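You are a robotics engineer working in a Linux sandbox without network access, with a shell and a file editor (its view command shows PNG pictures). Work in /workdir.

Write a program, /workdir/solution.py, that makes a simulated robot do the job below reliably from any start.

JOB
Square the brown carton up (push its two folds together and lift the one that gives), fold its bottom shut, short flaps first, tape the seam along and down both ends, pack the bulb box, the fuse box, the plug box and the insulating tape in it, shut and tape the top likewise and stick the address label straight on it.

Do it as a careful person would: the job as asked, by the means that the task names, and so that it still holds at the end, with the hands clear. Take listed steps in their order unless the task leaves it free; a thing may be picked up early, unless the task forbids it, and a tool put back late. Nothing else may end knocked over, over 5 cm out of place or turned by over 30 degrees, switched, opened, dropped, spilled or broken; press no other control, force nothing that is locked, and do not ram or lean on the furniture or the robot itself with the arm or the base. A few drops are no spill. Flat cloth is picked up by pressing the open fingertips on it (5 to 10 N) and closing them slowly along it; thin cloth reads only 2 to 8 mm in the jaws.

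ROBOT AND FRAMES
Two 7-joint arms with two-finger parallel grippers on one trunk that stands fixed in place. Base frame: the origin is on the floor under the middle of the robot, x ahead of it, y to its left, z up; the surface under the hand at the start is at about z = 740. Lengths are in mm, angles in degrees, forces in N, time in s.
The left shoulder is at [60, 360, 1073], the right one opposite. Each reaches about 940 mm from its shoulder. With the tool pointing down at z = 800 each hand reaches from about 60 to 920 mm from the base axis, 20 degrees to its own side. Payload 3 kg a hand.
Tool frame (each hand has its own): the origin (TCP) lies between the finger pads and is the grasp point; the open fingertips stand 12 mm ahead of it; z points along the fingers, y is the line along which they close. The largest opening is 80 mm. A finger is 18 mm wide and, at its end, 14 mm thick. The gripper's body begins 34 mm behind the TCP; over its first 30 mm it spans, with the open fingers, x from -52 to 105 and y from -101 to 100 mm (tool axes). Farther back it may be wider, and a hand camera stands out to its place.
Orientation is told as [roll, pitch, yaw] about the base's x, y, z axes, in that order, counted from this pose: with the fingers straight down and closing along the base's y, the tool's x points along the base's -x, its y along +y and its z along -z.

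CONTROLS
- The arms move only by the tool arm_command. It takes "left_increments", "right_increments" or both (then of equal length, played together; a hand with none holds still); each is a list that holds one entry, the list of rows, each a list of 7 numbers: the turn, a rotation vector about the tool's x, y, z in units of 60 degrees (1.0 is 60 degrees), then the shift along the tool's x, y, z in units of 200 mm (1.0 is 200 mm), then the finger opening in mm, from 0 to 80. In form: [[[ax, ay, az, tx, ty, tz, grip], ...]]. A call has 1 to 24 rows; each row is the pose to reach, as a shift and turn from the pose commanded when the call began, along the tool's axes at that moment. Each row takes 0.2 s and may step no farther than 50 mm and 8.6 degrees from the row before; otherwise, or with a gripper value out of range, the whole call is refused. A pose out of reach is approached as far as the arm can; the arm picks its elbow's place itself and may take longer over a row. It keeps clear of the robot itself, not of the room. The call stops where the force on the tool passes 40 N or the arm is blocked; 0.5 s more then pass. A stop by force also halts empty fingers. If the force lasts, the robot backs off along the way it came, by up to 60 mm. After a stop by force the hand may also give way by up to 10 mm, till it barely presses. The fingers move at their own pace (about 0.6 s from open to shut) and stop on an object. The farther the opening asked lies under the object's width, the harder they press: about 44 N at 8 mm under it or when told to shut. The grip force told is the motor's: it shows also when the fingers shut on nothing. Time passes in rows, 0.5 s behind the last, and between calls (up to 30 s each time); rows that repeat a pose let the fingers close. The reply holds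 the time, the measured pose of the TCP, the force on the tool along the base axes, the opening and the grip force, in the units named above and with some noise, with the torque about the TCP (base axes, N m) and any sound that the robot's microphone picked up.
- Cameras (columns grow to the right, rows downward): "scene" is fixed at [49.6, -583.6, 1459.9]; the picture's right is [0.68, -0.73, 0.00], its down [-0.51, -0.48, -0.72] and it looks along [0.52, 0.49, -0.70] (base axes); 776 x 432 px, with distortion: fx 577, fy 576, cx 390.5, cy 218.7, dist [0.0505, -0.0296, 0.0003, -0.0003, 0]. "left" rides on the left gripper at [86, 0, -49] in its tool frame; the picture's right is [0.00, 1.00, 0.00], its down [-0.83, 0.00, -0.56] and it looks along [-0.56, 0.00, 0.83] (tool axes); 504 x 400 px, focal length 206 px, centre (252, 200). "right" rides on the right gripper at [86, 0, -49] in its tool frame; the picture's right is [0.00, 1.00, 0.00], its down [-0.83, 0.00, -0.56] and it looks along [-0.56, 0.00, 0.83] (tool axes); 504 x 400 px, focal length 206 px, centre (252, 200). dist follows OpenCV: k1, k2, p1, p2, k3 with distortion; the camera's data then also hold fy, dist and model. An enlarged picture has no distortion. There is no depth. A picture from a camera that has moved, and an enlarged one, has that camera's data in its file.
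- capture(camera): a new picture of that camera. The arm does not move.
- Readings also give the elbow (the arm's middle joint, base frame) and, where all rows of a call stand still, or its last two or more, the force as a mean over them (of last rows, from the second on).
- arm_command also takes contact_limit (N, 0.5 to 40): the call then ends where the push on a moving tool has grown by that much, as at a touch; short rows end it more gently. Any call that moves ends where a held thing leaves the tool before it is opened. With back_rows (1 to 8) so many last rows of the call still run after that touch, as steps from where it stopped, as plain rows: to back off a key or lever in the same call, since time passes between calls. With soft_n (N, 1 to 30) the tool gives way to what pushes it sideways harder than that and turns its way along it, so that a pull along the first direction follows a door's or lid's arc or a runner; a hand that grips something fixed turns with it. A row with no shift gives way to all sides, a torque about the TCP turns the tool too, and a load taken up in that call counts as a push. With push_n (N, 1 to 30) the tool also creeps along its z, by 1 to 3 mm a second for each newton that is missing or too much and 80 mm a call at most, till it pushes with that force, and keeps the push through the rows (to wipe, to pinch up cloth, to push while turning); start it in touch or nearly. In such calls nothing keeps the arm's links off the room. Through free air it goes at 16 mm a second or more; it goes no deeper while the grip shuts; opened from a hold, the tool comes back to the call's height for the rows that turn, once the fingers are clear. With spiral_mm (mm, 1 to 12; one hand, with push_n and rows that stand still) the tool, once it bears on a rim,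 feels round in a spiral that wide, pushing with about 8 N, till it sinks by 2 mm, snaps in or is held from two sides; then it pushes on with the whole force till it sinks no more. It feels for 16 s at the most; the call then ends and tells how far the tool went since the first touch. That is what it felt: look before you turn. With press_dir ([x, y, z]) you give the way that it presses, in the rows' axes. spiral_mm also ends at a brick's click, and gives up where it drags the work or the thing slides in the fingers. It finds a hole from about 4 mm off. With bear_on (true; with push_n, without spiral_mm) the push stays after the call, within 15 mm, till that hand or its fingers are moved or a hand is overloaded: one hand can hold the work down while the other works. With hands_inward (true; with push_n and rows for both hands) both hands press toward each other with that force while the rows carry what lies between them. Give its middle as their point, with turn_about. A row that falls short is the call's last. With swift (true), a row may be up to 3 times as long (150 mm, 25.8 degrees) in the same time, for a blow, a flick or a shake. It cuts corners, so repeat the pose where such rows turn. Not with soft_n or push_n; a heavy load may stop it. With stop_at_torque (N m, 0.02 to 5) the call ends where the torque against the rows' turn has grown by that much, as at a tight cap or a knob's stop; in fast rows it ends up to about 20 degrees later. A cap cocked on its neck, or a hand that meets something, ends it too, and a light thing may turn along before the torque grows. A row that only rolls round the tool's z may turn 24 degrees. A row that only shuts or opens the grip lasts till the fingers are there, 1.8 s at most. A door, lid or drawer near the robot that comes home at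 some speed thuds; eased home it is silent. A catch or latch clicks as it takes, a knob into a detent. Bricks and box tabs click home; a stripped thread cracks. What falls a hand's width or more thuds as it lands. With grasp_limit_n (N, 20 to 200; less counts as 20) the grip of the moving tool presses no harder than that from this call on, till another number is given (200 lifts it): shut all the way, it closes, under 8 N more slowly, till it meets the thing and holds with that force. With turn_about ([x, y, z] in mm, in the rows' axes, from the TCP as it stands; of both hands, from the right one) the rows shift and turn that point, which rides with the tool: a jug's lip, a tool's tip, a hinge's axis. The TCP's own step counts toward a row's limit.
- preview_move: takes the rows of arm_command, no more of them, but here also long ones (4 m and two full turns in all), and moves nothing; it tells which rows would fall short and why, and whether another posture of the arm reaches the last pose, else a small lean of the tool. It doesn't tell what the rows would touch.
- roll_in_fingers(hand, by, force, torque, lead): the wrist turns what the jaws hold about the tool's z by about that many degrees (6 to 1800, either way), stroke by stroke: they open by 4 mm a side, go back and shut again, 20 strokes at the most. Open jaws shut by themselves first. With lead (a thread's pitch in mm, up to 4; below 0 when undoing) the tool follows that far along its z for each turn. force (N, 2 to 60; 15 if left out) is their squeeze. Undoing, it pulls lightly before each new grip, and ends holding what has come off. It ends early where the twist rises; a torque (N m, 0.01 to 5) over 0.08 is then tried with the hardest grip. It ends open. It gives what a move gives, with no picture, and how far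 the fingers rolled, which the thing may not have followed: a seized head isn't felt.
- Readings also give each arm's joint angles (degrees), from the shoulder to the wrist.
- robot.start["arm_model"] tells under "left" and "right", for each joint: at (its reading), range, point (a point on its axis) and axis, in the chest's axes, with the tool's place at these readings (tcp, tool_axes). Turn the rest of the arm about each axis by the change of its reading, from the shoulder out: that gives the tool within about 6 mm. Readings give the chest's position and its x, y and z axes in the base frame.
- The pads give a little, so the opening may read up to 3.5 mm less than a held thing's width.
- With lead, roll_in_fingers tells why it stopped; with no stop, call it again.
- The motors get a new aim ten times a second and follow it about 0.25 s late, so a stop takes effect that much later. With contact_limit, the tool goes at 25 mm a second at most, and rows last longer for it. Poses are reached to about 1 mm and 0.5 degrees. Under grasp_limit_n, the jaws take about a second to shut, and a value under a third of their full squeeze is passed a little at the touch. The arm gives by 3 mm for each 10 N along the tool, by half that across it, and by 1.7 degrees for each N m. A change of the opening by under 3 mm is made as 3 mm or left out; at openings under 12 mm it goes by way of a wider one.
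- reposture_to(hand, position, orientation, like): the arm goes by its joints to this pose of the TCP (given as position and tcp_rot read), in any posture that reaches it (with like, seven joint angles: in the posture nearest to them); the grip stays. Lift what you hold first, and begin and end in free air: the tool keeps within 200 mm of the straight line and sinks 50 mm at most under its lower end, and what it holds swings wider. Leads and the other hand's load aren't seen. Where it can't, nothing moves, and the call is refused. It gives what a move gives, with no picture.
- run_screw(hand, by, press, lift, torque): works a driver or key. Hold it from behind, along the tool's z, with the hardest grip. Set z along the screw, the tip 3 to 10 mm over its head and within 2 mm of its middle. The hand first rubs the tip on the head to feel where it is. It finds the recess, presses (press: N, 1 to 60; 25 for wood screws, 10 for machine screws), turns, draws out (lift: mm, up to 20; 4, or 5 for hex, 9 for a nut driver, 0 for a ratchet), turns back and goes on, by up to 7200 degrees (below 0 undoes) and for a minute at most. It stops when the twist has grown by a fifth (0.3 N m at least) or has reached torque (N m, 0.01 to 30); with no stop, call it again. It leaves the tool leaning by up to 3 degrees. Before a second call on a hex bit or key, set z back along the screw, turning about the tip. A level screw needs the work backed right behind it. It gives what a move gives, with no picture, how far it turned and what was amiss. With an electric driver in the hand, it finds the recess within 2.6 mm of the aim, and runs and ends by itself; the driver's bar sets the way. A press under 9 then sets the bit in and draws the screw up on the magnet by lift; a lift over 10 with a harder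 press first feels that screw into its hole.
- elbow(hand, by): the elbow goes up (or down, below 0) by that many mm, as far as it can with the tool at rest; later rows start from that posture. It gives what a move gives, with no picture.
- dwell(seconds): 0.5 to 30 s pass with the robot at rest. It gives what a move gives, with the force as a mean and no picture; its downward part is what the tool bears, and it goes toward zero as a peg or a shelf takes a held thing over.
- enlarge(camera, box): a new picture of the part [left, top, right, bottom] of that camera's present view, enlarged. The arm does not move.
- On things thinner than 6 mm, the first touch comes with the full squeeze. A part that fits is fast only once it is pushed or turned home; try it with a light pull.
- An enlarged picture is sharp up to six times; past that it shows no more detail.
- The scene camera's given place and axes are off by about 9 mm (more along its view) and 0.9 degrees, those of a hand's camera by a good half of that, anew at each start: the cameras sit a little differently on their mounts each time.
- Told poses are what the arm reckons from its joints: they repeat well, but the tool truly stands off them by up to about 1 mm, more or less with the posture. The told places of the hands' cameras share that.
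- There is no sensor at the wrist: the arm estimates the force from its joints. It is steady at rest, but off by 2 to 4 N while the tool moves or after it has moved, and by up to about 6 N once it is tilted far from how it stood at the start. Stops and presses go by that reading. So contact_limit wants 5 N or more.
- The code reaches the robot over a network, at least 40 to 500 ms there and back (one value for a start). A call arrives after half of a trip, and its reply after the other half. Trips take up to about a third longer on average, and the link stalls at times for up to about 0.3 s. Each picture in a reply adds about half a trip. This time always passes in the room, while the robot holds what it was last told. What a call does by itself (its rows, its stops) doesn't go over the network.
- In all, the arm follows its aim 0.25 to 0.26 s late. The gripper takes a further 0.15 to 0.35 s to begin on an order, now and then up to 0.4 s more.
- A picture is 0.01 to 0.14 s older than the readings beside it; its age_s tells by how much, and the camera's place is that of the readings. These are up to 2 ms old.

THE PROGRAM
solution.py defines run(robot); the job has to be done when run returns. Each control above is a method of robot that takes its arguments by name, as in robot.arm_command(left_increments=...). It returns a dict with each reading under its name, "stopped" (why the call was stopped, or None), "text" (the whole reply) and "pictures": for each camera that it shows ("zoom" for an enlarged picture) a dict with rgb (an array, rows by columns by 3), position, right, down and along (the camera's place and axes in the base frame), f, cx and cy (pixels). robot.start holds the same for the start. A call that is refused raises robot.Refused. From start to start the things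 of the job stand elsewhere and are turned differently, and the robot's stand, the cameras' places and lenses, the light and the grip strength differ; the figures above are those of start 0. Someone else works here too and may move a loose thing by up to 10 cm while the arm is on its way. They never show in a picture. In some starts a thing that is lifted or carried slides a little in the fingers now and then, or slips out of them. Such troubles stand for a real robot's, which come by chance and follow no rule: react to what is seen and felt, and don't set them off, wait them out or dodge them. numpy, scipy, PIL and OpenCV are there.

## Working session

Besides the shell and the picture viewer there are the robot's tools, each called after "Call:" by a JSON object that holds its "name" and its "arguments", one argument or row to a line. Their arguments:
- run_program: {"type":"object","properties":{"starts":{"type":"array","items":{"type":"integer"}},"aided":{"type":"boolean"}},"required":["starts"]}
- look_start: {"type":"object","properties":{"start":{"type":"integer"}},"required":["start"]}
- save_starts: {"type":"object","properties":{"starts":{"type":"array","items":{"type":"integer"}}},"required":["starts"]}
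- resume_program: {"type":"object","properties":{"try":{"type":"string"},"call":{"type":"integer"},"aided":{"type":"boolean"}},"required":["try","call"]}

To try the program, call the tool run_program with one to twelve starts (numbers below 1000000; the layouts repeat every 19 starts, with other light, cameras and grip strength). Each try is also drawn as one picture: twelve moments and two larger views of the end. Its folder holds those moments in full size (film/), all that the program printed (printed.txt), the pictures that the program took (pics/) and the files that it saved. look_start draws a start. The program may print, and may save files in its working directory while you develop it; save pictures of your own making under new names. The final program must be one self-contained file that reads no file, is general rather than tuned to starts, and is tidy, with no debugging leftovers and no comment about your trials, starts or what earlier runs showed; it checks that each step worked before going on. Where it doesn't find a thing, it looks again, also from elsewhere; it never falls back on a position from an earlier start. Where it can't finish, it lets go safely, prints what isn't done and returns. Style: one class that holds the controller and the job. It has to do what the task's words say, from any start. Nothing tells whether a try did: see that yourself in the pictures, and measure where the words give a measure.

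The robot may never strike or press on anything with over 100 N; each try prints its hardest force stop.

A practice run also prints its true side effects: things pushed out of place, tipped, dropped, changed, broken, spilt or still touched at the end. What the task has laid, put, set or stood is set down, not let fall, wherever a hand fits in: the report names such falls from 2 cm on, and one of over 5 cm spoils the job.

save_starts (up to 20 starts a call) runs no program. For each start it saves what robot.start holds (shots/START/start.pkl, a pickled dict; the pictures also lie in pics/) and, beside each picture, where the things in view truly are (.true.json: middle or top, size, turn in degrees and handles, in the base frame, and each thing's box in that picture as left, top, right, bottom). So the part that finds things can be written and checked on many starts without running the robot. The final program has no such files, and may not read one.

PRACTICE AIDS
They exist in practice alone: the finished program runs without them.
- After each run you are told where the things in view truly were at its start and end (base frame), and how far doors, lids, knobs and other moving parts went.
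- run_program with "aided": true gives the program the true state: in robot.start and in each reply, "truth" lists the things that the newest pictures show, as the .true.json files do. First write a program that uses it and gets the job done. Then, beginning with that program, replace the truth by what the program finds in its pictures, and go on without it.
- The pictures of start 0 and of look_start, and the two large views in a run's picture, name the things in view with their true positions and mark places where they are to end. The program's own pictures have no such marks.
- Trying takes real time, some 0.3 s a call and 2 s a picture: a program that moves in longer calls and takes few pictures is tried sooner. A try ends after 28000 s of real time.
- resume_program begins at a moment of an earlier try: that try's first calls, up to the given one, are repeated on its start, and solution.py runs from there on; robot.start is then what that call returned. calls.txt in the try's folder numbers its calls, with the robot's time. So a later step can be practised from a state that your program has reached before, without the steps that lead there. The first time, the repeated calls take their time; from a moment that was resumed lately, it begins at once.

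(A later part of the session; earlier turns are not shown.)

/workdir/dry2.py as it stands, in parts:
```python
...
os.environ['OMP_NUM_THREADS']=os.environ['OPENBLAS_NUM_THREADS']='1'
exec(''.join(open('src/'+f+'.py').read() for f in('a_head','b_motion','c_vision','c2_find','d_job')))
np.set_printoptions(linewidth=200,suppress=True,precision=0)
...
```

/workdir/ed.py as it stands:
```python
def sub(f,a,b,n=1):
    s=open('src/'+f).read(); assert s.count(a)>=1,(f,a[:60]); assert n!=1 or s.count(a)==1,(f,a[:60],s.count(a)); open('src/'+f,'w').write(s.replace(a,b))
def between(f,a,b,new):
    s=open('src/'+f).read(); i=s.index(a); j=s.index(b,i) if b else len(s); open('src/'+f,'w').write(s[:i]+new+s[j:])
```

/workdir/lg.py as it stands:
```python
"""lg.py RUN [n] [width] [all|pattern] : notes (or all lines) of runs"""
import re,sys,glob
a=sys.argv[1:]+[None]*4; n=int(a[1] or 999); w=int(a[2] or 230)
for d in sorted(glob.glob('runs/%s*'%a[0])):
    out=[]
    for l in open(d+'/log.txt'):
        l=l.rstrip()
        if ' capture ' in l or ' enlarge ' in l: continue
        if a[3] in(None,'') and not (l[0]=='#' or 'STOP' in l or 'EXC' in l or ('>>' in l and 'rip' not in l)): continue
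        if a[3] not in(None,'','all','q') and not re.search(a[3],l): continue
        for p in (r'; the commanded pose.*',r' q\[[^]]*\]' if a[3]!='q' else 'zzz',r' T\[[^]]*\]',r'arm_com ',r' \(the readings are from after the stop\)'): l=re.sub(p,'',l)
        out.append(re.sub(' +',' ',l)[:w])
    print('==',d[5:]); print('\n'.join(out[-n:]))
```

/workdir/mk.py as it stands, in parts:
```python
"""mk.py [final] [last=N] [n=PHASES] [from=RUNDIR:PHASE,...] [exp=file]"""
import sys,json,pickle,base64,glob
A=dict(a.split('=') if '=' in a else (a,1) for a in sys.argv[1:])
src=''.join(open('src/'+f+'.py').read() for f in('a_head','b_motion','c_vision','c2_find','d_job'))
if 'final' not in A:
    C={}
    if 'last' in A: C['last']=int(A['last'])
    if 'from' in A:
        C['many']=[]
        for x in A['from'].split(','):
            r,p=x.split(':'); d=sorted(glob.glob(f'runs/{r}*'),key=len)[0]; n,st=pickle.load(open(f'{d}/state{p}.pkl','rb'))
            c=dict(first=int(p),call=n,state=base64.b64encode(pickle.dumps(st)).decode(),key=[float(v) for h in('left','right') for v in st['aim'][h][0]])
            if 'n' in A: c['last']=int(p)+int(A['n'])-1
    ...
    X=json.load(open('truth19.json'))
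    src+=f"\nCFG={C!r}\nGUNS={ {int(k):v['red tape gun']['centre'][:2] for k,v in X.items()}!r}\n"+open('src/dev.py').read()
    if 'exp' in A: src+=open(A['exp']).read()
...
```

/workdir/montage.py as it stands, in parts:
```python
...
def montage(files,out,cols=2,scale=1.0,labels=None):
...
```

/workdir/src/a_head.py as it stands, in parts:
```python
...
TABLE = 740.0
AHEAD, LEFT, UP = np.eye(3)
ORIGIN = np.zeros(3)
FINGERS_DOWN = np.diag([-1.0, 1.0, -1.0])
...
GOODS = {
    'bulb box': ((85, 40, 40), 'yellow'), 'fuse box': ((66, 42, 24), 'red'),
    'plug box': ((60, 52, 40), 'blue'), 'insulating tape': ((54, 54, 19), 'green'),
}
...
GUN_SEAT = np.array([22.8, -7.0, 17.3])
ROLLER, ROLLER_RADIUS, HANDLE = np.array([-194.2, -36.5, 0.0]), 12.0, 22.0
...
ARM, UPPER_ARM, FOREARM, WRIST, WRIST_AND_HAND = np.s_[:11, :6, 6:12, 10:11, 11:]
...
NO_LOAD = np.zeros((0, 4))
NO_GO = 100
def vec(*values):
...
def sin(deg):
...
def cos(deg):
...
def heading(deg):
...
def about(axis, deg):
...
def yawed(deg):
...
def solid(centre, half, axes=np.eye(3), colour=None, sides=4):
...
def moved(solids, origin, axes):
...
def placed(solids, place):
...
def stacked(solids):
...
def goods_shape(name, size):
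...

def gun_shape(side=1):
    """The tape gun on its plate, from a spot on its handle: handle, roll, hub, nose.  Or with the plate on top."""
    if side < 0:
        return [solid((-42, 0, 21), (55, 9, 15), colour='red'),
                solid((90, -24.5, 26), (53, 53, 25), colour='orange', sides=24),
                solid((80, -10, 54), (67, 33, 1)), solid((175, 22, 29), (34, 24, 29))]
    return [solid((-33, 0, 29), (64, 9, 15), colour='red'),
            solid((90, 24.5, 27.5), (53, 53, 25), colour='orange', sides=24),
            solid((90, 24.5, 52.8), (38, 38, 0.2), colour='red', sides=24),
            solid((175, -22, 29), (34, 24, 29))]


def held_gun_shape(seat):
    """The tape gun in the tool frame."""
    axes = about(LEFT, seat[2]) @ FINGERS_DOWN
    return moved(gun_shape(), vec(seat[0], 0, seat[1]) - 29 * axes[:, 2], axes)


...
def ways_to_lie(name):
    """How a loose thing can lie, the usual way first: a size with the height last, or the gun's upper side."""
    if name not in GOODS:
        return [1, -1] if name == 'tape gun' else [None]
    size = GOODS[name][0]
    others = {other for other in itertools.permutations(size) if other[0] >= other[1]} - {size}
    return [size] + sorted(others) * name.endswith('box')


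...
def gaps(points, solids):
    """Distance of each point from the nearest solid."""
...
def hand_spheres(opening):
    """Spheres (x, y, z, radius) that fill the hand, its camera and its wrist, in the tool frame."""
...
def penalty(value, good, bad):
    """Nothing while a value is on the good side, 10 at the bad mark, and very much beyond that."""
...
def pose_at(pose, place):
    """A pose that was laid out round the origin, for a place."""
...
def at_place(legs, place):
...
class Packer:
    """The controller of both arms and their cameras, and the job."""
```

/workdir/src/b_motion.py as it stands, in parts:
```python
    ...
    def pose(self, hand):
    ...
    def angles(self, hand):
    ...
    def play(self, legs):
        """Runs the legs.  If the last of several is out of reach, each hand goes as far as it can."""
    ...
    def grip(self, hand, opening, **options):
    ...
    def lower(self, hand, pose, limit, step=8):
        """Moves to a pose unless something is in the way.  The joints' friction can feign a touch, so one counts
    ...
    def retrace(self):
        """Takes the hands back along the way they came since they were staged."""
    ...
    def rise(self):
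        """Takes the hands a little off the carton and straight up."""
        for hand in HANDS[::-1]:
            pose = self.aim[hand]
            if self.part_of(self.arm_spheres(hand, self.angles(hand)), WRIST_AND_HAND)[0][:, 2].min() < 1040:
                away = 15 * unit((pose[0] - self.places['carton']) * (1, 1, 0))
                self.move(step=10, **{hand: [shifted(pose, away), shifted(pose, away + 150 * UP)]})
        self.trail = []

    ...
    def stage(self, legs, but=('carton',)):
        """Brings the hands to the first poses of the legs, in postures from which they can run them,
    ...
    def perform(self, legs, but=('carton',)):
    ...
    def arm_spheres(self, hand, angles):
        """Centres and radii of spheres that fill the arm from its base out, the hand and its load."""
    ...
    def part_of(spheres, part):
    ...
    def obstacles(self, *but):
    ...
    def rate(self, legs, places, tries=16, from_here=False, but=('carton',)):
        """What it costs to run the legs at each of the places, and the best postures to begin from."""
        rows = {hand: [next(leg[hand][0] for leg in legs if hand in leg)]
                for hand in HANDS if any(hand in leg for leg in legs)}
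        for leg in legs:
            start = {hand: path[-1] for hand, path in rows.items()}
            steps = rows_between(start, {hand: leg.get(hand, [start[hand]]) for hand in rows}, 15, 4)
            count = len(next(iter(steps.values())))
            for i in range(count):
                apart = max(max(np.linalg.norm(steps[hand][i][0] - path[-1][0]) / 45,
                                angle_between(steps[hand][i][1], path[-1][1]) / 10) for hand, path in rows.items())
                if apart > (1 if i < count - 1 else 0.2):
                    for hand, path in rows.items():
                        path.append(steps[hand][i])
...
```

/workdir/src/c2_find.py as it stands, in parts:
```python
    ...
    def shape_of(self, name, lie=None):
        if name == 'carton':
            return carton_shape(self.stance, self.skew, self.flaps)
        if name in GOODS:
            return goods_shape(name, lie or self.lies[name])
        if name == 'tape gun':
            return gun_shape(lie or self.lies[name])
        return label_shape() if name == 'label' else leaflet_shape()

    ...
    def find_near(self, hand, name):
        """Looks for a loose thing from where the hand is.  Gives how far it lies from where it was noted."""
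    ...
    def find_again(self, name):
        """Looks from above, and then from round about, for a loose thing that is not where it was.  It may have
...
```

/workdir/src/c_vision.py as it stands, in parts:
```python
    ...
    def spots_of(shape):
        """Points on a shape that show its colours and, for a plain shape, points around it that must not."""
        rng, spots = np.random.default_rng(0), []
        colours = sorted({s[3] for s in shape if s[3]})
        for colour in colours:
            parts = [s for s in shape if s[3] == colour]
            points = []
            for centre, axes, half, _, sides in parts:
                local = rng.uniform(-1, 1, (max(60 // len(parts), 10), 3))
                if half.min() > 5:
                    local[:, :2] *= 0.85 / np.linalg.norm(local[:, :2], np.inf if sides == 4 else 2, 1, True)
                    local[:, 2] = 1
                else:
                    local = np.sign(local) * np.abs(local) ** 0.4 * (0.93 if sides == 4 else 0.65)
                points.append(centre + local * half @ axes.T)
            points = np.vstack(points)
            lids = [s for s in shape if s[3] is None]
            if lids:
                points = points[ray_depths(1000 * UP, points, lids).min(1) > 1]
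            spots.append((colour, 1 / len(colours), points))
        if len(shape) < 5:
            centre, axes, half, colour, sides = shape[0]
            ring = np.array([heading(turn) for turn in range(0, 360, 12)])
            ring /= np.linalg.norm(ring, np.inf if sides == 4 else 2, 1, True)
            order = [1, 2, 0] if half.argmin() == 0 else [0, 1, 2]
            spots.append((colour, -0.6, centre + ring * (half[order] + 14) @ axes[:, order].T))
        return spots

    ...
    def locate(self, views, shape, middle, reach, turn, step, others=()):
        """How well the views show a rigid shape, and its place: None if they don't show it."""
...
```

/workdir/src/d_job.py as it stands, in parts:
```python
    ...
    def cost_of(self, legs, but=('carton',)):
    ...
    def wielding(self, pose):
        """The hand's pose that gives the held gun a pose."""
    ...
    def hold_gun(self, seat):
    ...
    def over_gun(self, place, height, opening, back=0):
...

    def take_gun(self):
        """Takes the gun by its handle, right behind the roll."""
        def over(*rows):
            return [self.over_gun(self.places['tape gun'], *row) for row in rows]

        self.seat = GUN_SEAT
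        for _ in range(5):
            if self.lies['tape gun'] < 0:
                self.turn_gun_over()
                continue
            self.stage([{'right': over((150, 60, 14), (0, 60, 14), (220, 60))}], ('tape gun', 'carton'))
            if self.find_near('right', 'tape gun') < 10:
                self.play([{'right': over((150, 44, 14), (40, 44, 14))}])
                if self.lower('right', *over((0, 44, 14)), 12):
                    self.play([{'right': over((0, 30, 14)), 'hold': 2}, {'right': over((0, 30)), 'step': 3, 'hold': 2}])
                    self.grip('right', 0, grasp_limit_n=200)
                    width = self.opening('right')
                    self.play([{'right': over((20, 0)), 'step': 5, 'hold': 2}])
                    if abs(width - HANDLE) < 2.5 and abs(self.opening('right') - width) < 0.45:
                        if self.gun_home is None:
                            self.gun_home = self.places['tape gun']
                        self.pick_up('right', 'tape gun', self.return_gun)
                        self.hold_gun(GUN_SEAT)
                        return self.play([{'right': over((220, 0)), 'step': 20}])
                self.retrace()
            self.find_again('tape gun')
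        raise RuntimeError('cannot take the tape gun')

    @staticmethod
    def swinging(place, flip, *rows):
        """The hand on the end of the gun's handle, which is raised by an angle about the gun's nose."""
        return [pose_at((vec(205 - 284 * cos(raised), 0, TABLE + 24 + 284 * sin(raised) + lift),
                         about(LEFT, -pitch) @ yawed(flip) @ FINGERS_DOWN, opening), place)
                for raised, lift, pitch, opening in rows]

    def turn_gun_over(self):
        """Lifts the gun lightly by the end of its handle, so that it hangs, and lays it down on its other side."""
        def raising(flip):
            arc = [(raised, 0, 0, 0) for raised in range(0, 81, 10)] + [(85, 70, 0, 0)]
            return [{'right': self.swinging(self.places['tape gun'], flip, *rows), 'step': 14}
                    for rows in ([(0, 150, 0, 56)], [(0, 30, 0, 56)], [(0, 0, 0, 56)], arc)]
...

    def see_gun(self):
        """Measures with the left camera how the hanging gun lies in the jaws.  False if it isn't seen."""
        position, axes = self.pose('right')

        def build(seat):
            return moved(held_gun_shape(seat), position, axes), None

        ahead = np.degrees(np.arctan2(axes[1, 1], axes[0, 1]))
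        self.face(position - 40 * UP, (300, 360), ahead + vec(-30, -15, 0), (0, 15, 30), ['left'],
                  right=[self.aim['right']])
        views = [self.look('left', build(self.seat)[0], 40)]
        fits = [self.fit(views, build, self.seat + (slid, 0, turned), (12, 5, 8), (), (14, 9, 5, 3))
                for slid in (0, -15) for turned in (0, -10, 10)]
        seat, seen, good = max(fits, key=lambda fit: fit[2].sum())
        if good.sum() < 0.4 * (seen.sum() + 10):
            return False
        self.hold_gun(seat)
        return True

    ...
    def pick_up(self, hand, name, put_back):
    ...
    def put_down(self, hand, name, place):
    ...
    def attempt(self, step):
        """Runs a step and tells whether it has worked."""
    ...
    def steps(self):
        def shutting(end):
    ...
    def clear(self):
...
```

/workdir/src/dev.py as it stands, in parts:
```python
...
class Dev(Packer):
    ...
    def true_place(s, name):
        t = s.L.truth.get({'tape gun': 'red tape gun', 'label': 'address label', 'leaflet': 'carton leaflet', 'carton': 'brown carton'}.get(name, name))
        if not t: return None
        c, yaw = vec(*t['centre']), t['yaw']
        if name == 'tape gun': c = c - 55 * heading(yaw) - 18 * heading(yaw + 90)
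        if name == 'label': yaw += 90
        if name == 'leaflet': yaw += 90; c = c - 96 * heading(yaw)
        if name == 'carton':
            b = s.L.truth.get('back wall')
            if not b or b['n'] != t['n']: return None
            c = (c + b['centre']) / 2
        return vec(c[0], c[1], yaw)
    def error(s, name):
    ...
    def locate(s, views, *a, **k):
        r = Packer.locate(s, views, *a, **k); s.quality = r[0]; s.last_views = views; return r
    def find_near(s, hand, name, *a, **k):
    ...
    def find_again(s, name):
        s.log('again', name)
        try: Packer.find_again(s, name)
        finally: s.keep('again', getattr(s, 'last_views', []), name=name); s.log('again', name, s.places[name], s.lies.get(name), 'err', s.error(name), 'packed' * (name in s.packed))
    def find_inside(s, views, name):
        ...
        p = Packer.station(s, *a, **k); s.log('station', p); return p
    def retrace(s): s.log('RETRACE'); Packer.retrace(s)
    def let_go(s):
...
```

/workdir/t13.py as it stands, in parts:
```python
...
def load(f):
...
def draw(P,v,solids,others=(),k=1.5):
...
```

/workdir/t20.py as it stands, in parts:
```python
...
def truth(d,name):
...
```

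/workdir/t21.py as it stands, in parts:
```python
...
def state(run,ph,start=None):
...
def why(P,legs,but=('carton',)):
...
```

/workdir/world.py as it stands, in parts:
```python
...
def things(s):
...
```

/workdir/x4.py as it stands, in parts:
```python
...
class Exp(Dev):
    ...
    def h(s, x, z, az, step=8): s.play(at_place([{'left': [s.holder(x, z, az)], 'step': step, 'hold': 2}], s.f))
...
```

View /workdir/v/a.png

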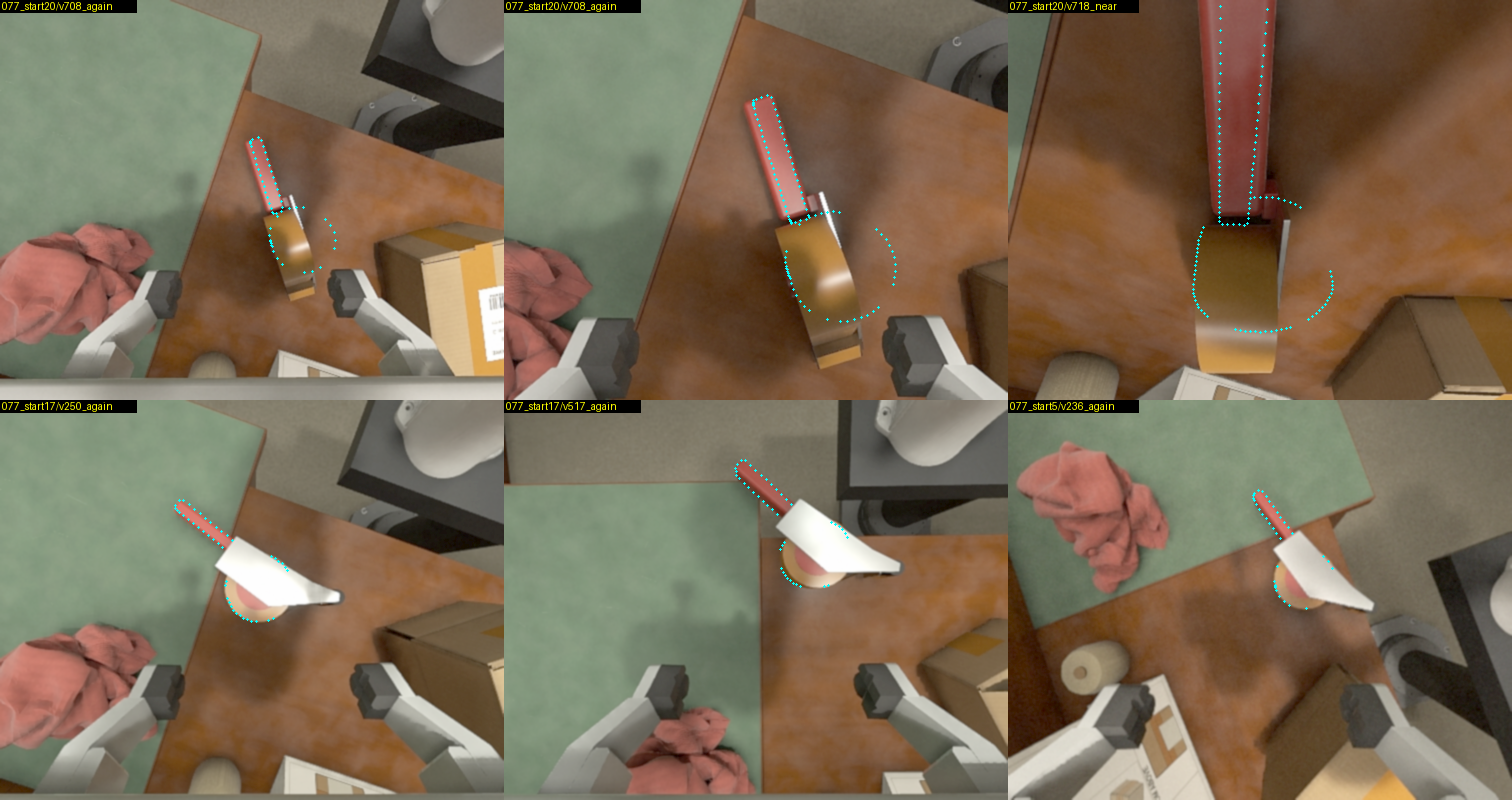

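```bash
cd /workdir; python3 lg.py 077_start20 400 170 all | awk '/^691 /{f=1} f' | head -50; cat > t24.py <<'E'
from t21 import *
P=state('077_start5',16); P.gun_home; print(P.gun_home,P.places['tape gun'],P.places['leaflet'])
home=P.gun_home
def laying(flip):
    arc = [(raised, 2, max(raised - 25, 0), 0) for raised in range(70, -1, -10)]
    return [{'right': P.swinging(home, 180 - flip, *rows), 'step': 10} for rows in ([(70, 90, 45, 0)], arc)]
def raising(flip,pl):
    arc = [(raised, 0, 0, 0) for raised in range(0, 81, 10)] + [(85, 70, 0, 0)]
    return [{'right': P.swinging(pl, flip, *rows), 'step': 14} for rows in ([(0, 150, 0, 56)], [(0, 30, 0, 56)], [(0, 0, 0, 56)], arc)]
b=('tape gun','carton')
for f in (0,180):
    print(f,why(P,raising(f,P.places['tape gun']),b),'|',why(P,laying(f),b))
    print(f,why(P,raising(f,vec(206.7,-613.1,47.1)),b))
P.loads['right'] = np.array([(0, 0, 70, 40), (0, 0, 165, 85), (0, 0, 245, 55)])
for f in (0,180): print(f,why(P,laying(f),b))
E
python3 t24.py
```

```text
691 t1624 STOP stopped in row 6 (right hand): the held thing left the tool
# FAIL RuntimeError('stopped in row 6 (right hand): the held thing left the tool
# LETGO ('right', 'tape gun')
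692 dwell t1626 {'seconds': 1} |l [330 559 1130] [0 0 0] F[1 1 1] w12.5 g0 |r [487 -601 847] [0 -18 10] F[0 -1 2] w0.0 g21
693 t1630 |r [484 -616 997] [0 -18 10] F[0 0 0] w0.0 g21
694 t1633 {'grasp_limit_n': 200} |r [484 -616 997] [0 -18 10] F[0 0 0] w80.0 g0
# again tape gun
695 repostu t1635 |r [506 -595 1002] [4 4 19] F[-1 0 1] w80.0 g0
696 repostu t1637 |r [503 -611 1033] [0 29 20] F[1 0 1] w80.0 g0
697 t1638 |r [502 -611 1034] [0 29 20] F[1 0 1] w80.0 g0
700 repostu t1642 |r [417 -568 1022] [0 9 -35] F[0 0 1] w80.0 g0
701 t1643 |r [417 -568 1022] [0 9 -35] F[0 0 1] w80.0 g0
704 repostu t1649 |r [411 -623 1049] [0 7 0] F[0 0 1] w80.0 g0
705 repostu t1651 |r [397 -679 1077] [0 9 35] F[0 0 1] w80.0 g0
706 t1652 |r [397 -679 1077] [0 9 35] F[0 0 1] w80.0 g0
# again tape gun [460 -589.6 37.4] 1 err [-6.7 20.4 -0.6]
709 repostu t1660 |l [538 306 1146] [8 2 -29] F[-1 2 -1] w12.5 g0
710 repostu t1662 |l [473 -109 1082] [0 -1 -62] F[0 0 -1] w12.5 g0
711 repostu t1665 |r [464 -357 1082] [0 -1 58] F[1 0 1] w80.0 g0
712 t1668 |l [472 -110 1082] [0 -1 -62] F[-1 2 1] w80.0 g0 |r [464 -357 1082] [0 -1 58] F[1 0 1] w80.0 g0
# carton upright [528.7 -239.7 31.6] moved [-10.6 -4.1 1.9] err [-0.3 0.3 -0.4] skew -2.3 [90 90 90 90] up0.83 W88/92/88 F90/90/90/90 z792.0 tilt90
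# PHASE 18 putting the tape gun back
715 repostu t1672 |l [537 307 1144] [9 3 -29] F[0 1 0] w80.0 g0
716 repostu t1676 |l [330 560 1131] [0 0 0] F[0 0 -1] w80.0 g0
717 repostu t1678 |r [468 -584 919] [0 -17 38] F[1 0 0] w80.0 g0
# near tape gun 5.2 [459.1 -594.3 34.6] err [-7.7 15.7 -3.4] q0.06
719 t1680 |r [467 -589 809] [0 -17 35] F[0 0 2] w44.1 g0
720 t1683 {'contact_limit': 12} |r [467 -589 769] [0 -17 35] F[0 0 2] w44.1 g0
721 t1685 |r [467 -588 769] [0 -17 35] F[0 0 2] w30.0 g0
722 t1687 |r [478 -581 769] [0 -17 35] F[0 -2 2] w30.0 g0
723 t1689 {'grasp_limit_n': 200} |r [479 -581 769] [0 -17 35] F[-1 -1 1] w21.8 g29
724 t1691 |r [479 -580 788] [0 -17 35] F[0 -1 -3] w21.8 g29
725 t1694 |r [479 -582 989] [0 -17 35] F[0 0 -4] w21.8 g28
726 repostu t1696 |r [481 -590 988] [0 -17 23] F[1 0 -2] w21.8 g28
727 repostu t1697 |r [484 -598 989] [0 -18 10] F[0 0 -3] w21.8 g29
728 t1699 |r [484 -599 813] [0 -17 10] F[-1 0 -3] w21.8 g29
729 t1703 {'contact_limit': 12} |r [484 -598 769] [0 -17 10] F[0 -1 -2] w21.8 g29
730 t1705 |r [484 -598 769] [0 -17 10] F[0 -1 1] w33.9 g0
731 t1707 |r [476 -600 769] [0 -17 10] F[1 0 0] w44.1 g0
732 t1710 |r [470 -601 919] [0 -17 10] F[0 0 0] w44.1 g0
# near tape gun 9.2 [469.1 -599.6 9.7] err [3.1 3.7 -0.3] q0.31
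# PHASE 19 clearing the hands
734 repostu t1712 |r [438 -561 1038] [6 -12 9] F[0 -1 1] w44.1 g0
735 repostu t1714 |r [331 -560 1130] [0 0 0] F[1 0 1] w44.1 g0
[ 516.8 -522.8   -2.6] [ 444.6 -637.6  104.8] [ 774.9 -249.2    3.1]
0 2 25/1:196 18/2:24 20/40:11 45/5:197 55/12:161 | 4 25/1:213 18/2:25 20/40:10 45/5:194 55/12:214
0 135 25/1:449 18/2:9 20/40:12 45/5:197 55/12:-14
180 1 25/1:196 18/2:24 20/40:17 45/5:197 55/12:162 | 2 25/1:239 18/2:28 20/40:11 45/5:194 55/12:207
180 300 25/1:449 18/2:-4 20/40:15
0 190 25/1:-48
180 190 25/1:-48
```

```bash
cd /workdir; cp -r src src_077; cat ed.py
cat > e8.py <<'E'
from ed import *
A,B,C,C2,D=('src/'+f+'.py' for f in('a_head','b_motion','c_vision','c2_find','d_job'))
between(A,'def gun_shape(side=1):','def held_gun_shape','''def gun_shape(roll=0):
    """The tape gun, from a spot on its handle.  It lies on its plate, or is rolled by 180 or by 90 either way."""
    nose = solid((175, -22 * cos(roll), 29), (34, 24, 29))
    if roll == 0:
        return [solid((-33, 0, 29), (64, 9, 15), colour='red'),
                solid((90, 24.5, 27.5), (53, 53, 25), colour='orange', sides=24),
                solid((90, 24.5, 52.8), (38, 38, 0.2), colour='red', sides=24), nose]
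    if roll == 180:
        return [solid((-42, 0, 21), (55, 9, 15), colour='red'),
                solid((90, -24.5, 26), (53, 53, 25), colour='orange', sides=24), solid((80, -10, 54), (67, 33, 1)), nose]
    slope = about(LEFT, -7.3 if roll > 0 else -20)
    return moved([solid((64, 0, 11), (64, 15, 9), colour='red'),
                  solid((187, 0, 11 + 24.5 * sin(roll)), (53, 53, 25), about(AHEAD, 90), 'orange', 24),
                  solid((272, 0, 11 - 22 * sin(roll)), (34, 29, 24))], -97 * AHEAD, slope)


''')
sub(A,'''a size with the height last, or the gun's upper side."""''','''a size with the height last, or the gun's roll."""''')
sub(A,"return [1, -1] if name == 'tape gun' else [None]","return [0, 180, 90, -90] if name == 'tape gun' else [None]")
sub(C,"if half.min() > 5:","if half.min() > 5 and axes[2, 2] > 0.5:")
sub(C2,'''        if name in GOODS:
            return goods_shape(name, lie or self.lies[name])
        if name == 'tape gun':
            return gun_shape(lie or self.lies[name])
''','''        if name in self.lies:
            lie = self.lies[name] if lie is None else lie
            return goods_shape(name, lie) if name in GOODS else gun_shape(lie)
''')
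sub(B,'''        """What it costs to run the legs at each of the places, and the best postures to begin from."""
''','''        """What it costs to run the legs at each of the places, and the best postures to begin from."""
        if len(places) > 40:
            parts = [self.rate(legs, places[i:i + 40], tries, from_here, but) for i in range(0, len(places), 40)]
            return np.concatenate([costs for costs, _ in parts]), [start for _, starts in parts for start in starts]
''')
sub(B,'''            if self.part_of(self.arm_spheres(hand, self.angles(hand)), WRIST_AND_HAND)[0][:, 2].min() < 1040:''',
'''            if (pose[0][2] + hand_spheres(80)[:, :3] @ pose[1][2]).min() < 1040:''')
between(D,'    def take_gun(self):','    def see_gun(self):','''    def take_gun(self):
        """Takes the gun by its handle, right behind the roll.  One that has fallen is first laid right."""
        def over(*rows):
            return [self.over_gun(self.places['tape gun'], *row) for row in rows]

        self.seat = GUN_SEAT
        for _ in range(6):
            approach = [{'right': over((150, 60, 14), (0, 60, 14), (220, 60))}]
            if self.lies['tape gun'] or self.cost_of(approach, ['tape gun']) >= NO_GO:
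                self.right_gun()
                continue
            self.stage(approach, ['tape gun'])
            if self.find_near('right', 'tape gun') < 10:
                self.play([{'right': over((150, 44, 14), (40, 44, 14))}])
                if self.lower('right', *over((0, 44, 14)), 12):
                    self.play([{'right': over((0, 30, 14)), 'hold': 2}, {'right': over((0, 30)), 'step': 3, 'hold': 2}])
                    self.grip('right', 0, grasp_limit_n=200)
                    width = self.opening('right')
                    self.play([{'right': over((20, 0)), 'step': 5, 'hold': 2}])
                    if abs(width - HANDLE) < 2.5 and abs(self.opening('right') - width) < 0.45:
                        if self.gun_home is None:
                            self.gun_home = self.places['tape gun']
                        self.pick_up('right', 'tape gun', self.return_gun)
                        self.hold_gun(GUN_SEAT)
                        return self.play([{'right': over((220, 0)), 'step': 20}])
                self.retrace()
            self.find_again('tape gun')
        raise RuntimeError('cannot take the tape gun')

    def right_gun(self):
        """Brings a fallen gun a step nearer to lying on its plate at its place."""
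        if self.gun_home is None:
            self.gun_home = self.places['tape gun']
        if self.lies['tape gun'] % 180:
            self.topple_gun()
        else:
            self.swing_gun_home()
        self.find_again('tape gun')

    def topple_gun(self):
        """Tips the gun off its edge, onto its plate if there is room on that side."""
        def pushing(side, yaw):
            path = [(vec(85, side * y, TABLE + z), yawed(yaw) @ FINGERS_DOWN, 0) for y, z in
                    ((-65, 220), (-65, 97), (30, 97), (30, 220))]
            return at_place([{'right': path[:2]}, {'right': path[2:3], 'step': 4}, {'right': path[3:]}], place)

        def cost(way):
            bed = next(stacked(placed([solid((x, 70 * way[0], 30), ORIGIN) for x in (0, 90, 180)], place)))
            return (self.cost_of(pushing(*way), ['tape gun']) + penalty(gaps(bed, self.obstacles('tape gun')).min(), 60, 30) / 2
                    + 20 * (way[0] * self.lies['tape gun'] < 0))

        place = self.places['tape gun']
        self.perform(pushing(*min(itertools.product((1, -1), range(0, 360, 90)), key=cost)), ['tape gun'])

    @staticmethod
    def swinging(place, flip, *rows):
        """The hand on the end of the gun's handle, which slopes by an angle down to the nose.  The nose is drawn
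        back by so much and lifted by so much."""
        return [pose_at((vec(206 - back - 286 * cos(slope), 0, TABLE + 286 * sin(slope) + lift),
                         about(LEFT, -pitch) @ yawed(flip) @ FINGERS_DOWN, opening), place)
                for slope, back, lift, pitch, opening in rows]

    def swing_gun_home(self):
        """Lifts the gun lightly by the end of its handle, so that it hangs, and lays it at its place on its plate."""
        def raising(flip, back, pitch):
            arc = [(slope, back * (1 - cos(slope)), 0, pitch * slope / 90, 0) for slope in range(10, 81, 10)]
            return [{'right': self.swinging(self.places['tape gun'], flip, *rows), 'step': 14}
                    for rows in ([(5, 0, 150, 0, 56)], [(5, 0, 30, 0, 56)], [(5, 0, 0, 0, 56)],
                                 arc + [(85, back, 60, pitch, 0)])]

        def laying(flip):
            arc = [(slope, 40 * sin(2 * slope), 0, np.clip(slope - 35, 0, 30), 0) for slope in range(80, 9, -10)]
            return [{'right': self.swinging(self.gun_home, flip + roll, *rows), 'step': 10}
                    for rows in ([(90, 30, 60, 0, 0), (90, 20, 45, 30, 0), (90, 0, 12, 30, 0)], arc + [(6, 0, 0, 0, 0)])]

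        def lay_down():
            self.loads['right'] = np.array([(0, 0, 70, 35), (0, 0, 165, 75), (0, 0, 245, 45)])
            hang = self.plan(laying(way[0]), unloaded=True)
            self.go_to(*hang)
            self.play(laying(way[0]))
            self.grip('right', 56, grasp_limit_n=200)
            self.lies['tape gun'] = 0
            self.put_down('right', 'tape gun', self.gun_home)
            self.rise()

        roll = self.lies['tape gun']
        way = min(itertools.product((0, 180), (0, 140, 280), (0, -25, 25)), key=lambda way: (
            self.cost_of(raising(*way), ['tape gun']) + self.cost_of(laying(way[0]), ['tape gun'])
            + 0.01 * way[1] + 0.05 * abs(way[2])))
        self.stage(raising(*way), ['tape gun'])
        if self.find_near('right', 'tape gun') < 10:
            *approach, down, up = raising(*way)
            self.play(approach)
            if self.lower('right', *down['right'], 12):
                self.grip('right', 0, grasp_limit_n=20)
                if abs(self.opening('right') - HANDLE) < 5:
                    self.pick_up('right', 'tape gun', lay_down)
                    self.play([up])
                    return lay_down()
            self.retrace()

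''')
E
sed -n '/def stage/,/no free way/p' src/b_motion.py | head -5
```

```text
def sub(f,a,b,n=1):
    s=open('src/'+f).read(); assert s.count(a)>=1,(f,a[:60]); assert n!=1 or s.count(a)==1,(f,a[:60],s.count(a)); open('src/'+f,'w').write(s.replace(a,b))
def between(f,a,b,new):
    s=open('src/'+f).read(); i=s.index(a); j=s.index(b,i) if b else len(s); open('src/'+f,'w').write(s[:i]+new+s[j:])
    def stage(self, legs, but=('carton',)):
        """Brings the hands to the first poses of the legs, in postures from which they can run them,
        clear of all things but the named ones.  An idle hand is parked."""
        postures = {}
        if legs:
```

```bash
cd /workdir; python3 - <<'E'
s=open('e8.py').read()
s=s.replace("A,B,C,C2,D=('src/'+f+'.py' for","A,B,C,C2,D=(f+'.py' for")
s=s.replace("""            hang = self.plan(laying(way[0]), unloaded=True)
            self.go_to(*hang)
            self.play(laying(way[0]))
""","""            self.perform(laying(way[0]), list(self.things))
""")
s=s.replace("""        roll = self.lies['tape gun']
        way = min(itertools.product((0, 180), (0, 140, 280), (0, -25, 25)), key=lambda way: (
            self.cost_of(raising(*way), ['tape gun']) + self.cost_of(laying(way[0]), ['tape gun'])
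            + 0.01 * way[1] + 0.05 * abs(way[2])))
""","""        roll = self.lies['tape gun']
        cost, way = min((self.cost_of(raising(*way), ['tape gun']) + self.cost_of(laying(way[0]), ['tape gun'])
                         + 0.01 * way[1] + 0.05 * abs(way[2]), way)
                        for way in itertools.product((0, 180), (0, 140, 280), (0, -25, 25)))
        if cost >= NO_GO:
            raise RuntimeError('the tape gun lies out of reach')
""")
s+='''
sub(D,"""                ('standing it up', self.stand_up), *shutting('bottom'), ('tipping it on end', self.tip_on_end),
""","""                ('standing it up', self.stand_up), *shutting('bottom'), ('putting the tape gun back', self.fetch_gun),
                ('tipping it on end', self.tip_on_end),
""")
between(D,'    def attempt(self, step):','    def steps(self):',"""    def attempt(self, step):
        \\"\\"\\"Runs a step, if the hands are empty, and tells whether it has worked.\\"\\"\\"
        for action in [step] * (not self.held) + [self.let_go] * 2:
            try:
                return bool(action())
            except (RuntimeError, self.robot.Refused) as trouble:
                print(f'Trouble: {trouble}')
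        return False

""")
'''
open('e8.py','w').write(s)
E
python3 e8.py; cat > t25.py <<'E'
from t13 import *
ims=[];L=[]
for f in ('077_start20/v708_again','077_start17/v250_again','077_start17/v517_again','077_start5/v236_again','077_start20/v591_again'):
    P,d=load(f'runs/{f}.pkl'); t=time.time(); P.things.pop('tape gun'); o=P.obstacles('carton')+placed(P.shape_of('carton'),P.places['carton'])
    for n in (2,len(d['views'])):
        H=[(*P.locate(d['views'][:n],gun_shape(l),P.places['tape gun']+(40,30,50),170,180,13,o),l) for l in (0,180,90,-90)]
        print(f,n,[(l,round(float(q),2)) for q,p,l in H],'%.0fs'%(time.time()-t))
    q,p,l=max(H,key=lambda h:h[0]); print(p)
    ims.append(draw(P,d['views'][1],placed(gun_shape(l),p),k=1)); L.append(f)
montage(ims,'v/a.png',3,1,L)
E
python3 t25.py
```

```text
077_start20/v708_again 2 [(0, 0.14), (180, 0.08), (90, 0.51), (-90, 0.55)] 2s
077_start20/v708_again 6 [(0, 0.11), (180, 0.08), (90, 0.43), (-90, 0.31)] 5s
[ 459.7 -592.7   37.2]
077_start17/v250_again 2 [(0, 0.04), (180, 0.3), (90, 0.0), (-90, 0.05)] 1s
077_start17/v250_again 4 [(0, 0.03), (180, 0.36), (90, 0.0), (-90, 0.06)] 4s
[ 359.3 -650.5   70.6]
077_start17/v517_again 2 [(0, 0.06), (180, 0.2), (90, 0.06), (-90, 0.07)] 1s
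077_start17/v517_again 4 [(0, 0.04), (180, 0.35), (90, 0.03), (-90, 0.0)] 3s
[ 206.7 -613.2   47.1]
077_start5/v236_again 2 [(0, 0.0), (180, 0.25), (90, 0.0), (-90, 0.0)] 1s
077_start5/v236_again 6 [(0, 0.0), (180, 0.22), (90, 0.0), (-90, 0.0)] 5s
[ 444.6 -637.6  104.8]
077_start20/v591_again 2 [(0, 0.53), (180, 0.15), (90, 0.08), (-90, 0.07)] 1s
077_start20/v591_again 2 [(0, 0.53), (180, 0.15), (90, 0.08), (-90, 0.07)] 3s
[ 492.9 -619.1   28.9]
```

View /workdir/v/a.png

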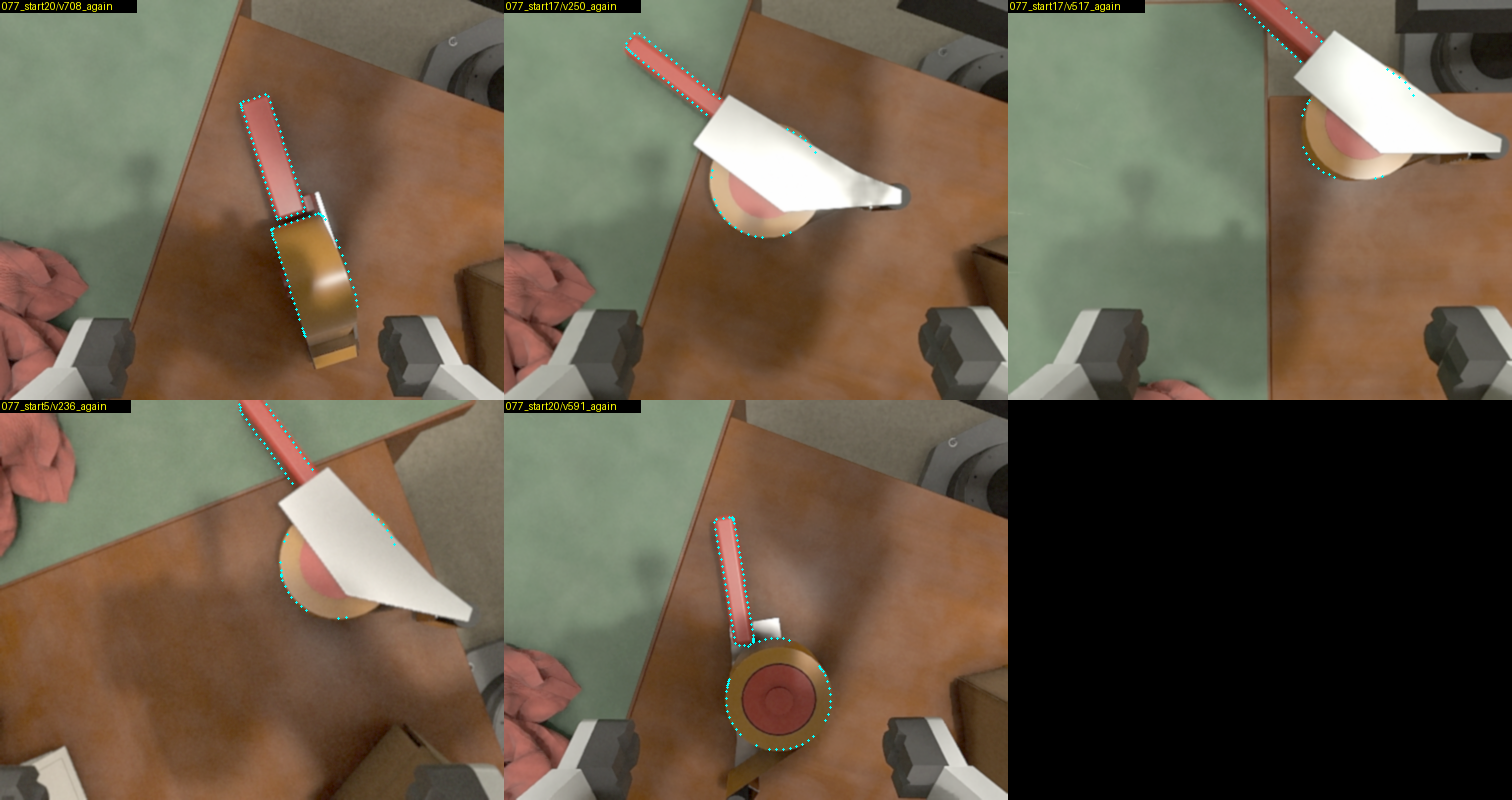

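```bash
cd /workdir; python3 - <<'E'
s=open('mk.py').read()
s=s.replace("c=dict(first=int(p),","p=int(p)+(int(p)>5 and r<'078'); st['lies']['tape gun']={1:0,-1:180}.get(st['lies']['tape gun'],st['lies']['tape gun'])\n            c=dict(first=int(p),")
open('mk.py','w').write(s)
s=open('src/dev.py').read()
s=s.replace("c = c - 55 * heading(yaw) - 18 * heading(yaw + 90)","c = c - 55 * heading(yaw) - 18 * cos(t.get('tilt', 0)) * heading(yaw + 90)")
s=s.replace("s.lies.get(name), 'err', s.error(name), 'packed'","s.lies.get(name), 'tilt', s.L.truth.get('red tape gun' if name == 'tape gun' else name, {}).get('tilt'), 'q%.2f' % getattr(s, 'best_q', 0), 'err', s.error(name), 'packed'")
s=s.replace("s.quality = r[0]; s.last_views = views; return r","s.quality = r[0]; s.best_q = max(r[0], getattr(s, 'best_q', 0) * (views is getattr(s, 'last_views', None))); s.last_views = views; return r")
s=s.replace("    def retrace(s):","    def topple_gun(s): s.log('TOPPLE'); Packer.topple_gun(s)\n    def swing_gun_home(s): s.log('SWING'); Packer.swing_gun_home(s)\n    def retrace(s):")
open('src/dev.py','w').write(s)
E
cat > x6.py <<'E'
class Exp(Dev):
    def run(s):
        rng = np.random.default_rng(s.layout + 1); home = s.places['tape gun']
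        for k in range(4):
            try:
                s.take_gun()
                yaw, roll, h = rng.uniform(-60, 60), (-50, 45, -25, 60)[(k + s.layout) % 4], rng.uniform(130, 200)
                pl = home + (0, -30, 0); pl = pl + 90 * heading(home[2]) - 90 * heading(home[2] + yaw) + (0, 0, yaw)
                p = s.wielding((pl * (1, 1, 0) + (TABLE + 29 + h) * UP, yawed(pl[2]) @ about(AHEAD, roll) @ FINGERS_DOWN, 0))
                s.perform([{'right': [p]}]); s.grip('right', 60); s.log('DROP', yaw, roll, h)
                s.held, s.loads['right'] = None, NO_LOAD; s.places['tape gun'] = vec(*s.aim['right'][0][:2], 0); s.find_again('tape gun')
            except RuntimeError as e:
                s.log('EXPFAIL', e); s.attempt(s.let_go)
            for _ in range(4):
                if s.attempt(s.fetch_gun): break
            s.log('RESULT', s.places['tape gun'] - home, s.lies['tape gun'], s.held)
        s.clear()
E
python3 mk.py from=077_start5:5,077_start17:5,077_start13:5,077_start19:5,077_start7:5,077_start11:5 exp=x6.py
```

```text
077_start5 call 140
077_start17 call 154
077_start13 call 164
077_start19 call 156
077_start7 call 160
077_start11 call 155
```

Call:
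{"name": "resume_program", "arguments": {
  "try": "077_start5",
  "call": 140,
  "aided": true
}}

```text
start 5: the program ran to its end; ended at 551 s after 166 calls; force stops 0; side effects: none; picture: runs/078_start5/film.png
truly, at the start (base frame, mm): bulb box middle [429.0, 35.0, 760.0], turned -114.0 degrees; brown carton inside top [422.0, -187.0, 818.0], turned -70.0 degrees; fuse box middle [455.0, 156.0, 752.0], turned -109.0 degrees; plug box middle [531.0, 182.0, 760.0], turned 94.0 degrees; insulating tape middle [567.0, 45.0, 749.0], turned -177.0 degrees; address label middle [676.0, 57.0, 815.0], turned -92.0 degrees; label feeder middle [702.0, 56.0, 777.0], turned -92.0 degrees; box file middle [913.0, 115.0, 890.0], turned -88.0 degrees; brown carton back top flap middle [599.0, -282.0, 751.0], turned to 0.0 degrees (shut 90.0, open 0.0); brown carton back wall middle [515.0, -313.0, 751.0], turned to 178.0 degrees (shut 90.0, open 0.0); brown carton right wall middle [528.0, -346.0, 744.0], turned to 2.0 degrees (shut 90.0, open 0.0); red tape gun middle [569.0, -509.0, 769.0], turned -3.0 degrees; brown carton back bottom flap middle [432.0, -343.0, 751.0], turned to 0.0 degrees (shut 90.0, open 0.0); brown carton right bottom flap middle [448.0, -375.0, 744.0], turned to -0.0 degrees (shut 90.0, open 0.0); brown carton front top flap middle [547.0, -141.0, 742.0], turned to 0.0 degrees (shut 90.0, open 0.0); carton leaflet middle [870.0, -244.0, 873.0], turned -87.0 degrees
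truly, at the end (base frame, mm): brown carton middle [454.0, -143.0, 866.0], turned -155.0 degrees; bulb box middle [429.0, 35.0, 760.0], turned -114.0 degrees; fuse box middle [455.0, 156.0, 752.0], turned -109.0 degrees; plug box middle [531.0, 182.0, 760.0], turned 94.0 degrees; insulating tape middle [567.0, 45.0, 749.0], turned -177.0 degrees; address label middle [676.0, 57.0, 815.0], turned -92.0 degrees; brown carton right bottom flap middle [418.0, -246.0, 913.0], turned to 90.2 degrees (shut 90.0, open 0.0); brown carton back bottom flap middle [502.0, -258.0, 941.0], turned to 51.3 degrees (shut 90.0, open 0.0); brown carton right wall middle [383.0, -261.0, 866.0], turned to 88.1 degrees (shut 90.0, open 0.0); brown carton back wall middle [515.0, -285.0, 866.0], turned to 91.9 degrees (shut 90.0, open 0.0)
truly, parts that move: brown carton back top flap turns from 90 (shut) to 0 (open) degrees: 0 at the start, -0.2 to 1.4 on the way, 0.3 at the end; brown carton back wall turns from 90 (shut) to 0 (open) degrees: 178 at the start, 45.9 to 178 on the way, 91.9 at the end; brown carton right wall turns from 90 (shut) to 0 (open) degrees: 2 at the start, 2 to 134.1 on the way, 88.1 at the end; brown carton back bottom flap turns from 90 (shut) to 0 (open) degrees: 0 at the start, 0 to 88 on the way, 51.3 at the end; brown carton right bottom flap turns from 90 (shut) to 0 (open) degrees: -0 at the start, -0 to 149.2 on the way, 90.2 at the end; brown carton front top flap turns from 90 (shut) to 0 (open) degrees: 0 at the start, 0 to 1.6 on the way, 1 at the end; brown carton front bottom flap turns from 90 (shut) to 0 (open) degrees: 0 at the start, 0 to 85 on the way, 49.5 at the end; brown carton left wall turns from 90 (shut) to 0 (open) degrees: 2 at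 the start, 2 to 134.1 on the way, 88.1 at the end
Trouble: the tape gun lies out of reach
Trouble: the tape gun lies out of reach
Trouble: the tape gun lies out of reach
Trouble: the tape gun lies out of reach
Trouble: the tape gun lies out of reach
Trouble: the tape gun lies out of reach
Trouble: the tape gun lies out of reach
Trouble: the tape gun lies out of reach
```

```bash
cd /workdir; python3 lg.py 078_start5 100 170
```

```text
== 078_start5
# near tape gun 2.1 [516.6 -522.8 -2.4] err [3.5 1.3 0.6] q0.28
157 t341 |r [539 -558 924] [46 -12 -10] F[-2 1 0] w60.0 g0 >>heard: thud
# DROP 4.579722176633183 45 154.0289608869337
# again tape gun
# again tape gun [493.2 -567 5.8] 0 tilt 0 q0.55 err [1.4 1.7 0.8]
# near tape gun 1.3 [494.2 -566.7 4.7] err [2.4 2.1 -0.3] q0.31
# near tape gun 3.3 [519.9 -522.5 -2.8] err [3.8 0.6 0.2] q0.27
# RESULT [5.3 -0.5 -0.6] 0 None
# near tape gun 1.1 [519.7 -521.8 -1.7] err [3.6 1.3 1.3] q0.24
189 t394 STOP stopped in row 4 (right hand): the held thing left the tool
# EXPFAIL stopped in row 4 (right hand): the held thing left the tool
# LETGO ('right', 'tape gun')
# again tape gun
# again tape gun [522.3 -517.6 -2.6] 0 tilt 0 q0.59 err [2.4 1.5 1.4]
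# carton inverted [496.9 -249 -149.8] moved [1.1 1 0.1] err [-0.6 -0.5 0.2] skew 1.8 [50 90 52 85] in0.81 W88/92/88 F50/90/52/88 z866.0 tilt90
# near tape gun 1.7 [523.6 -517.5 -4.2] err [3.7 1.7 -0.2] q0.24
210 t427 {'contact_limit': 12} |r [533 -517 769] [0 -17 -4] F[-2 1 0] w44.0 g0 >>the right forearm leant on something, up to 7 N
# near tape gun 2.9 [522.5 -521.1 -2.1] err [4.1 0.9 -0.1] q0.27
# RESULT [7.9 0.9 0.1] 0 None
# near tape gun 0.6 [522 -521 -2.4] err [3.6 1 -0.4] q0.27
# DROP -15.711931224554611 60 156.21477359115175
# again tape gun
# again tape gun [505.2 -313.3 16.6] 180 tilt 176 q0.43 err [3 0.6 -2.4]
# SWING
# LETGO None
# carton inverted [483.5 -214.1 -155.1] moved [-13.4 34.9 -5.3] err [-1 -0.1 -0.1] skew 1.9 [50 89 52 85] in0.82 W88/92/88 F50/90/51/88 z866.0 tilt90
# SWING
# LETGO None
# carton inverted [483.6 -214.3 -155 ] moved [0.1 -0.3 0.1] err [-0.9 -0.3 -0 ] skew 2.0 [50 90 52 85] in0.87 W88/92/88 F50/90/51/88 z866.0 tilt90
# SWING
# LETGO None
# carton inverted [483.5 -214.4 -155 ] moved [-0.1 -0 -0 ] err [-1 -0.4 -0 ] skew 2.0 [50 90 52 85] in0.86 W88/92/88 F50/90/51/88 z866.0 tilt90
# SWING
# LETGO None
# carton inverted [483.5 -214.4 -155.1] moved [-0 0 -0] err [-1 -0.4 -0.1] skew 2.0 [50 90 52 85] in0.85 W88/92/88 F50/90/51/88 z866.0 tilt90
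# RESULT [-9.5 208.7 18.8] 180 None
# SWING
# EXPFAIL the tape gun lies out of reach
# LETGO None
# carton inverted [483.5 -214.4 -155.1] moved [0 -0 -0] err [-1 -0.4 -0.1] skew 2.0 [50 90 52 85] in0.86 W88/92/88 F50/90/51/88 z866.0 tilt90
# SWING
# LETGO None
# carton inverted [483.5 -214.4 -155.1] moved [-0 0 0] err [-1 -0.4 -0.1] skew 2.0 [50 90 52 85] in0.86 W88/92/88 F50/90/51/88 z866.0 tilt90
# SWING
# LETGO None
# carton inverted [483.5 -214.4 -155 ] moved [0 -0 0] err [-1 -0.4 -0 ] skew 2.0 [50 90 52 85] in0.86 W88/92/88 F50/90/51/88 z866.0 tilt90
# SWING
# LETGO None
# carton inverted [483.5 -214.4 -155 ] moved [0.1 0 0 ] err [-1 -0.4 -0 ] skew 2.0 [50 90 52 85] in0.86 W88/92/88 F50/90/51/88 z866.0 tilt90
# SWING
# LETGO None
# carton inverted [483.5 -214.4 -155.1] moved [-0 0 -0] err [-1 -0.4 -0.1] skew 2.0 [50 90 52 85] in0.86 W88/92/88 F50/90/51/88 z866.0 tilt90
# RESULT [-9.5 208.7 18.8] 180 None
```

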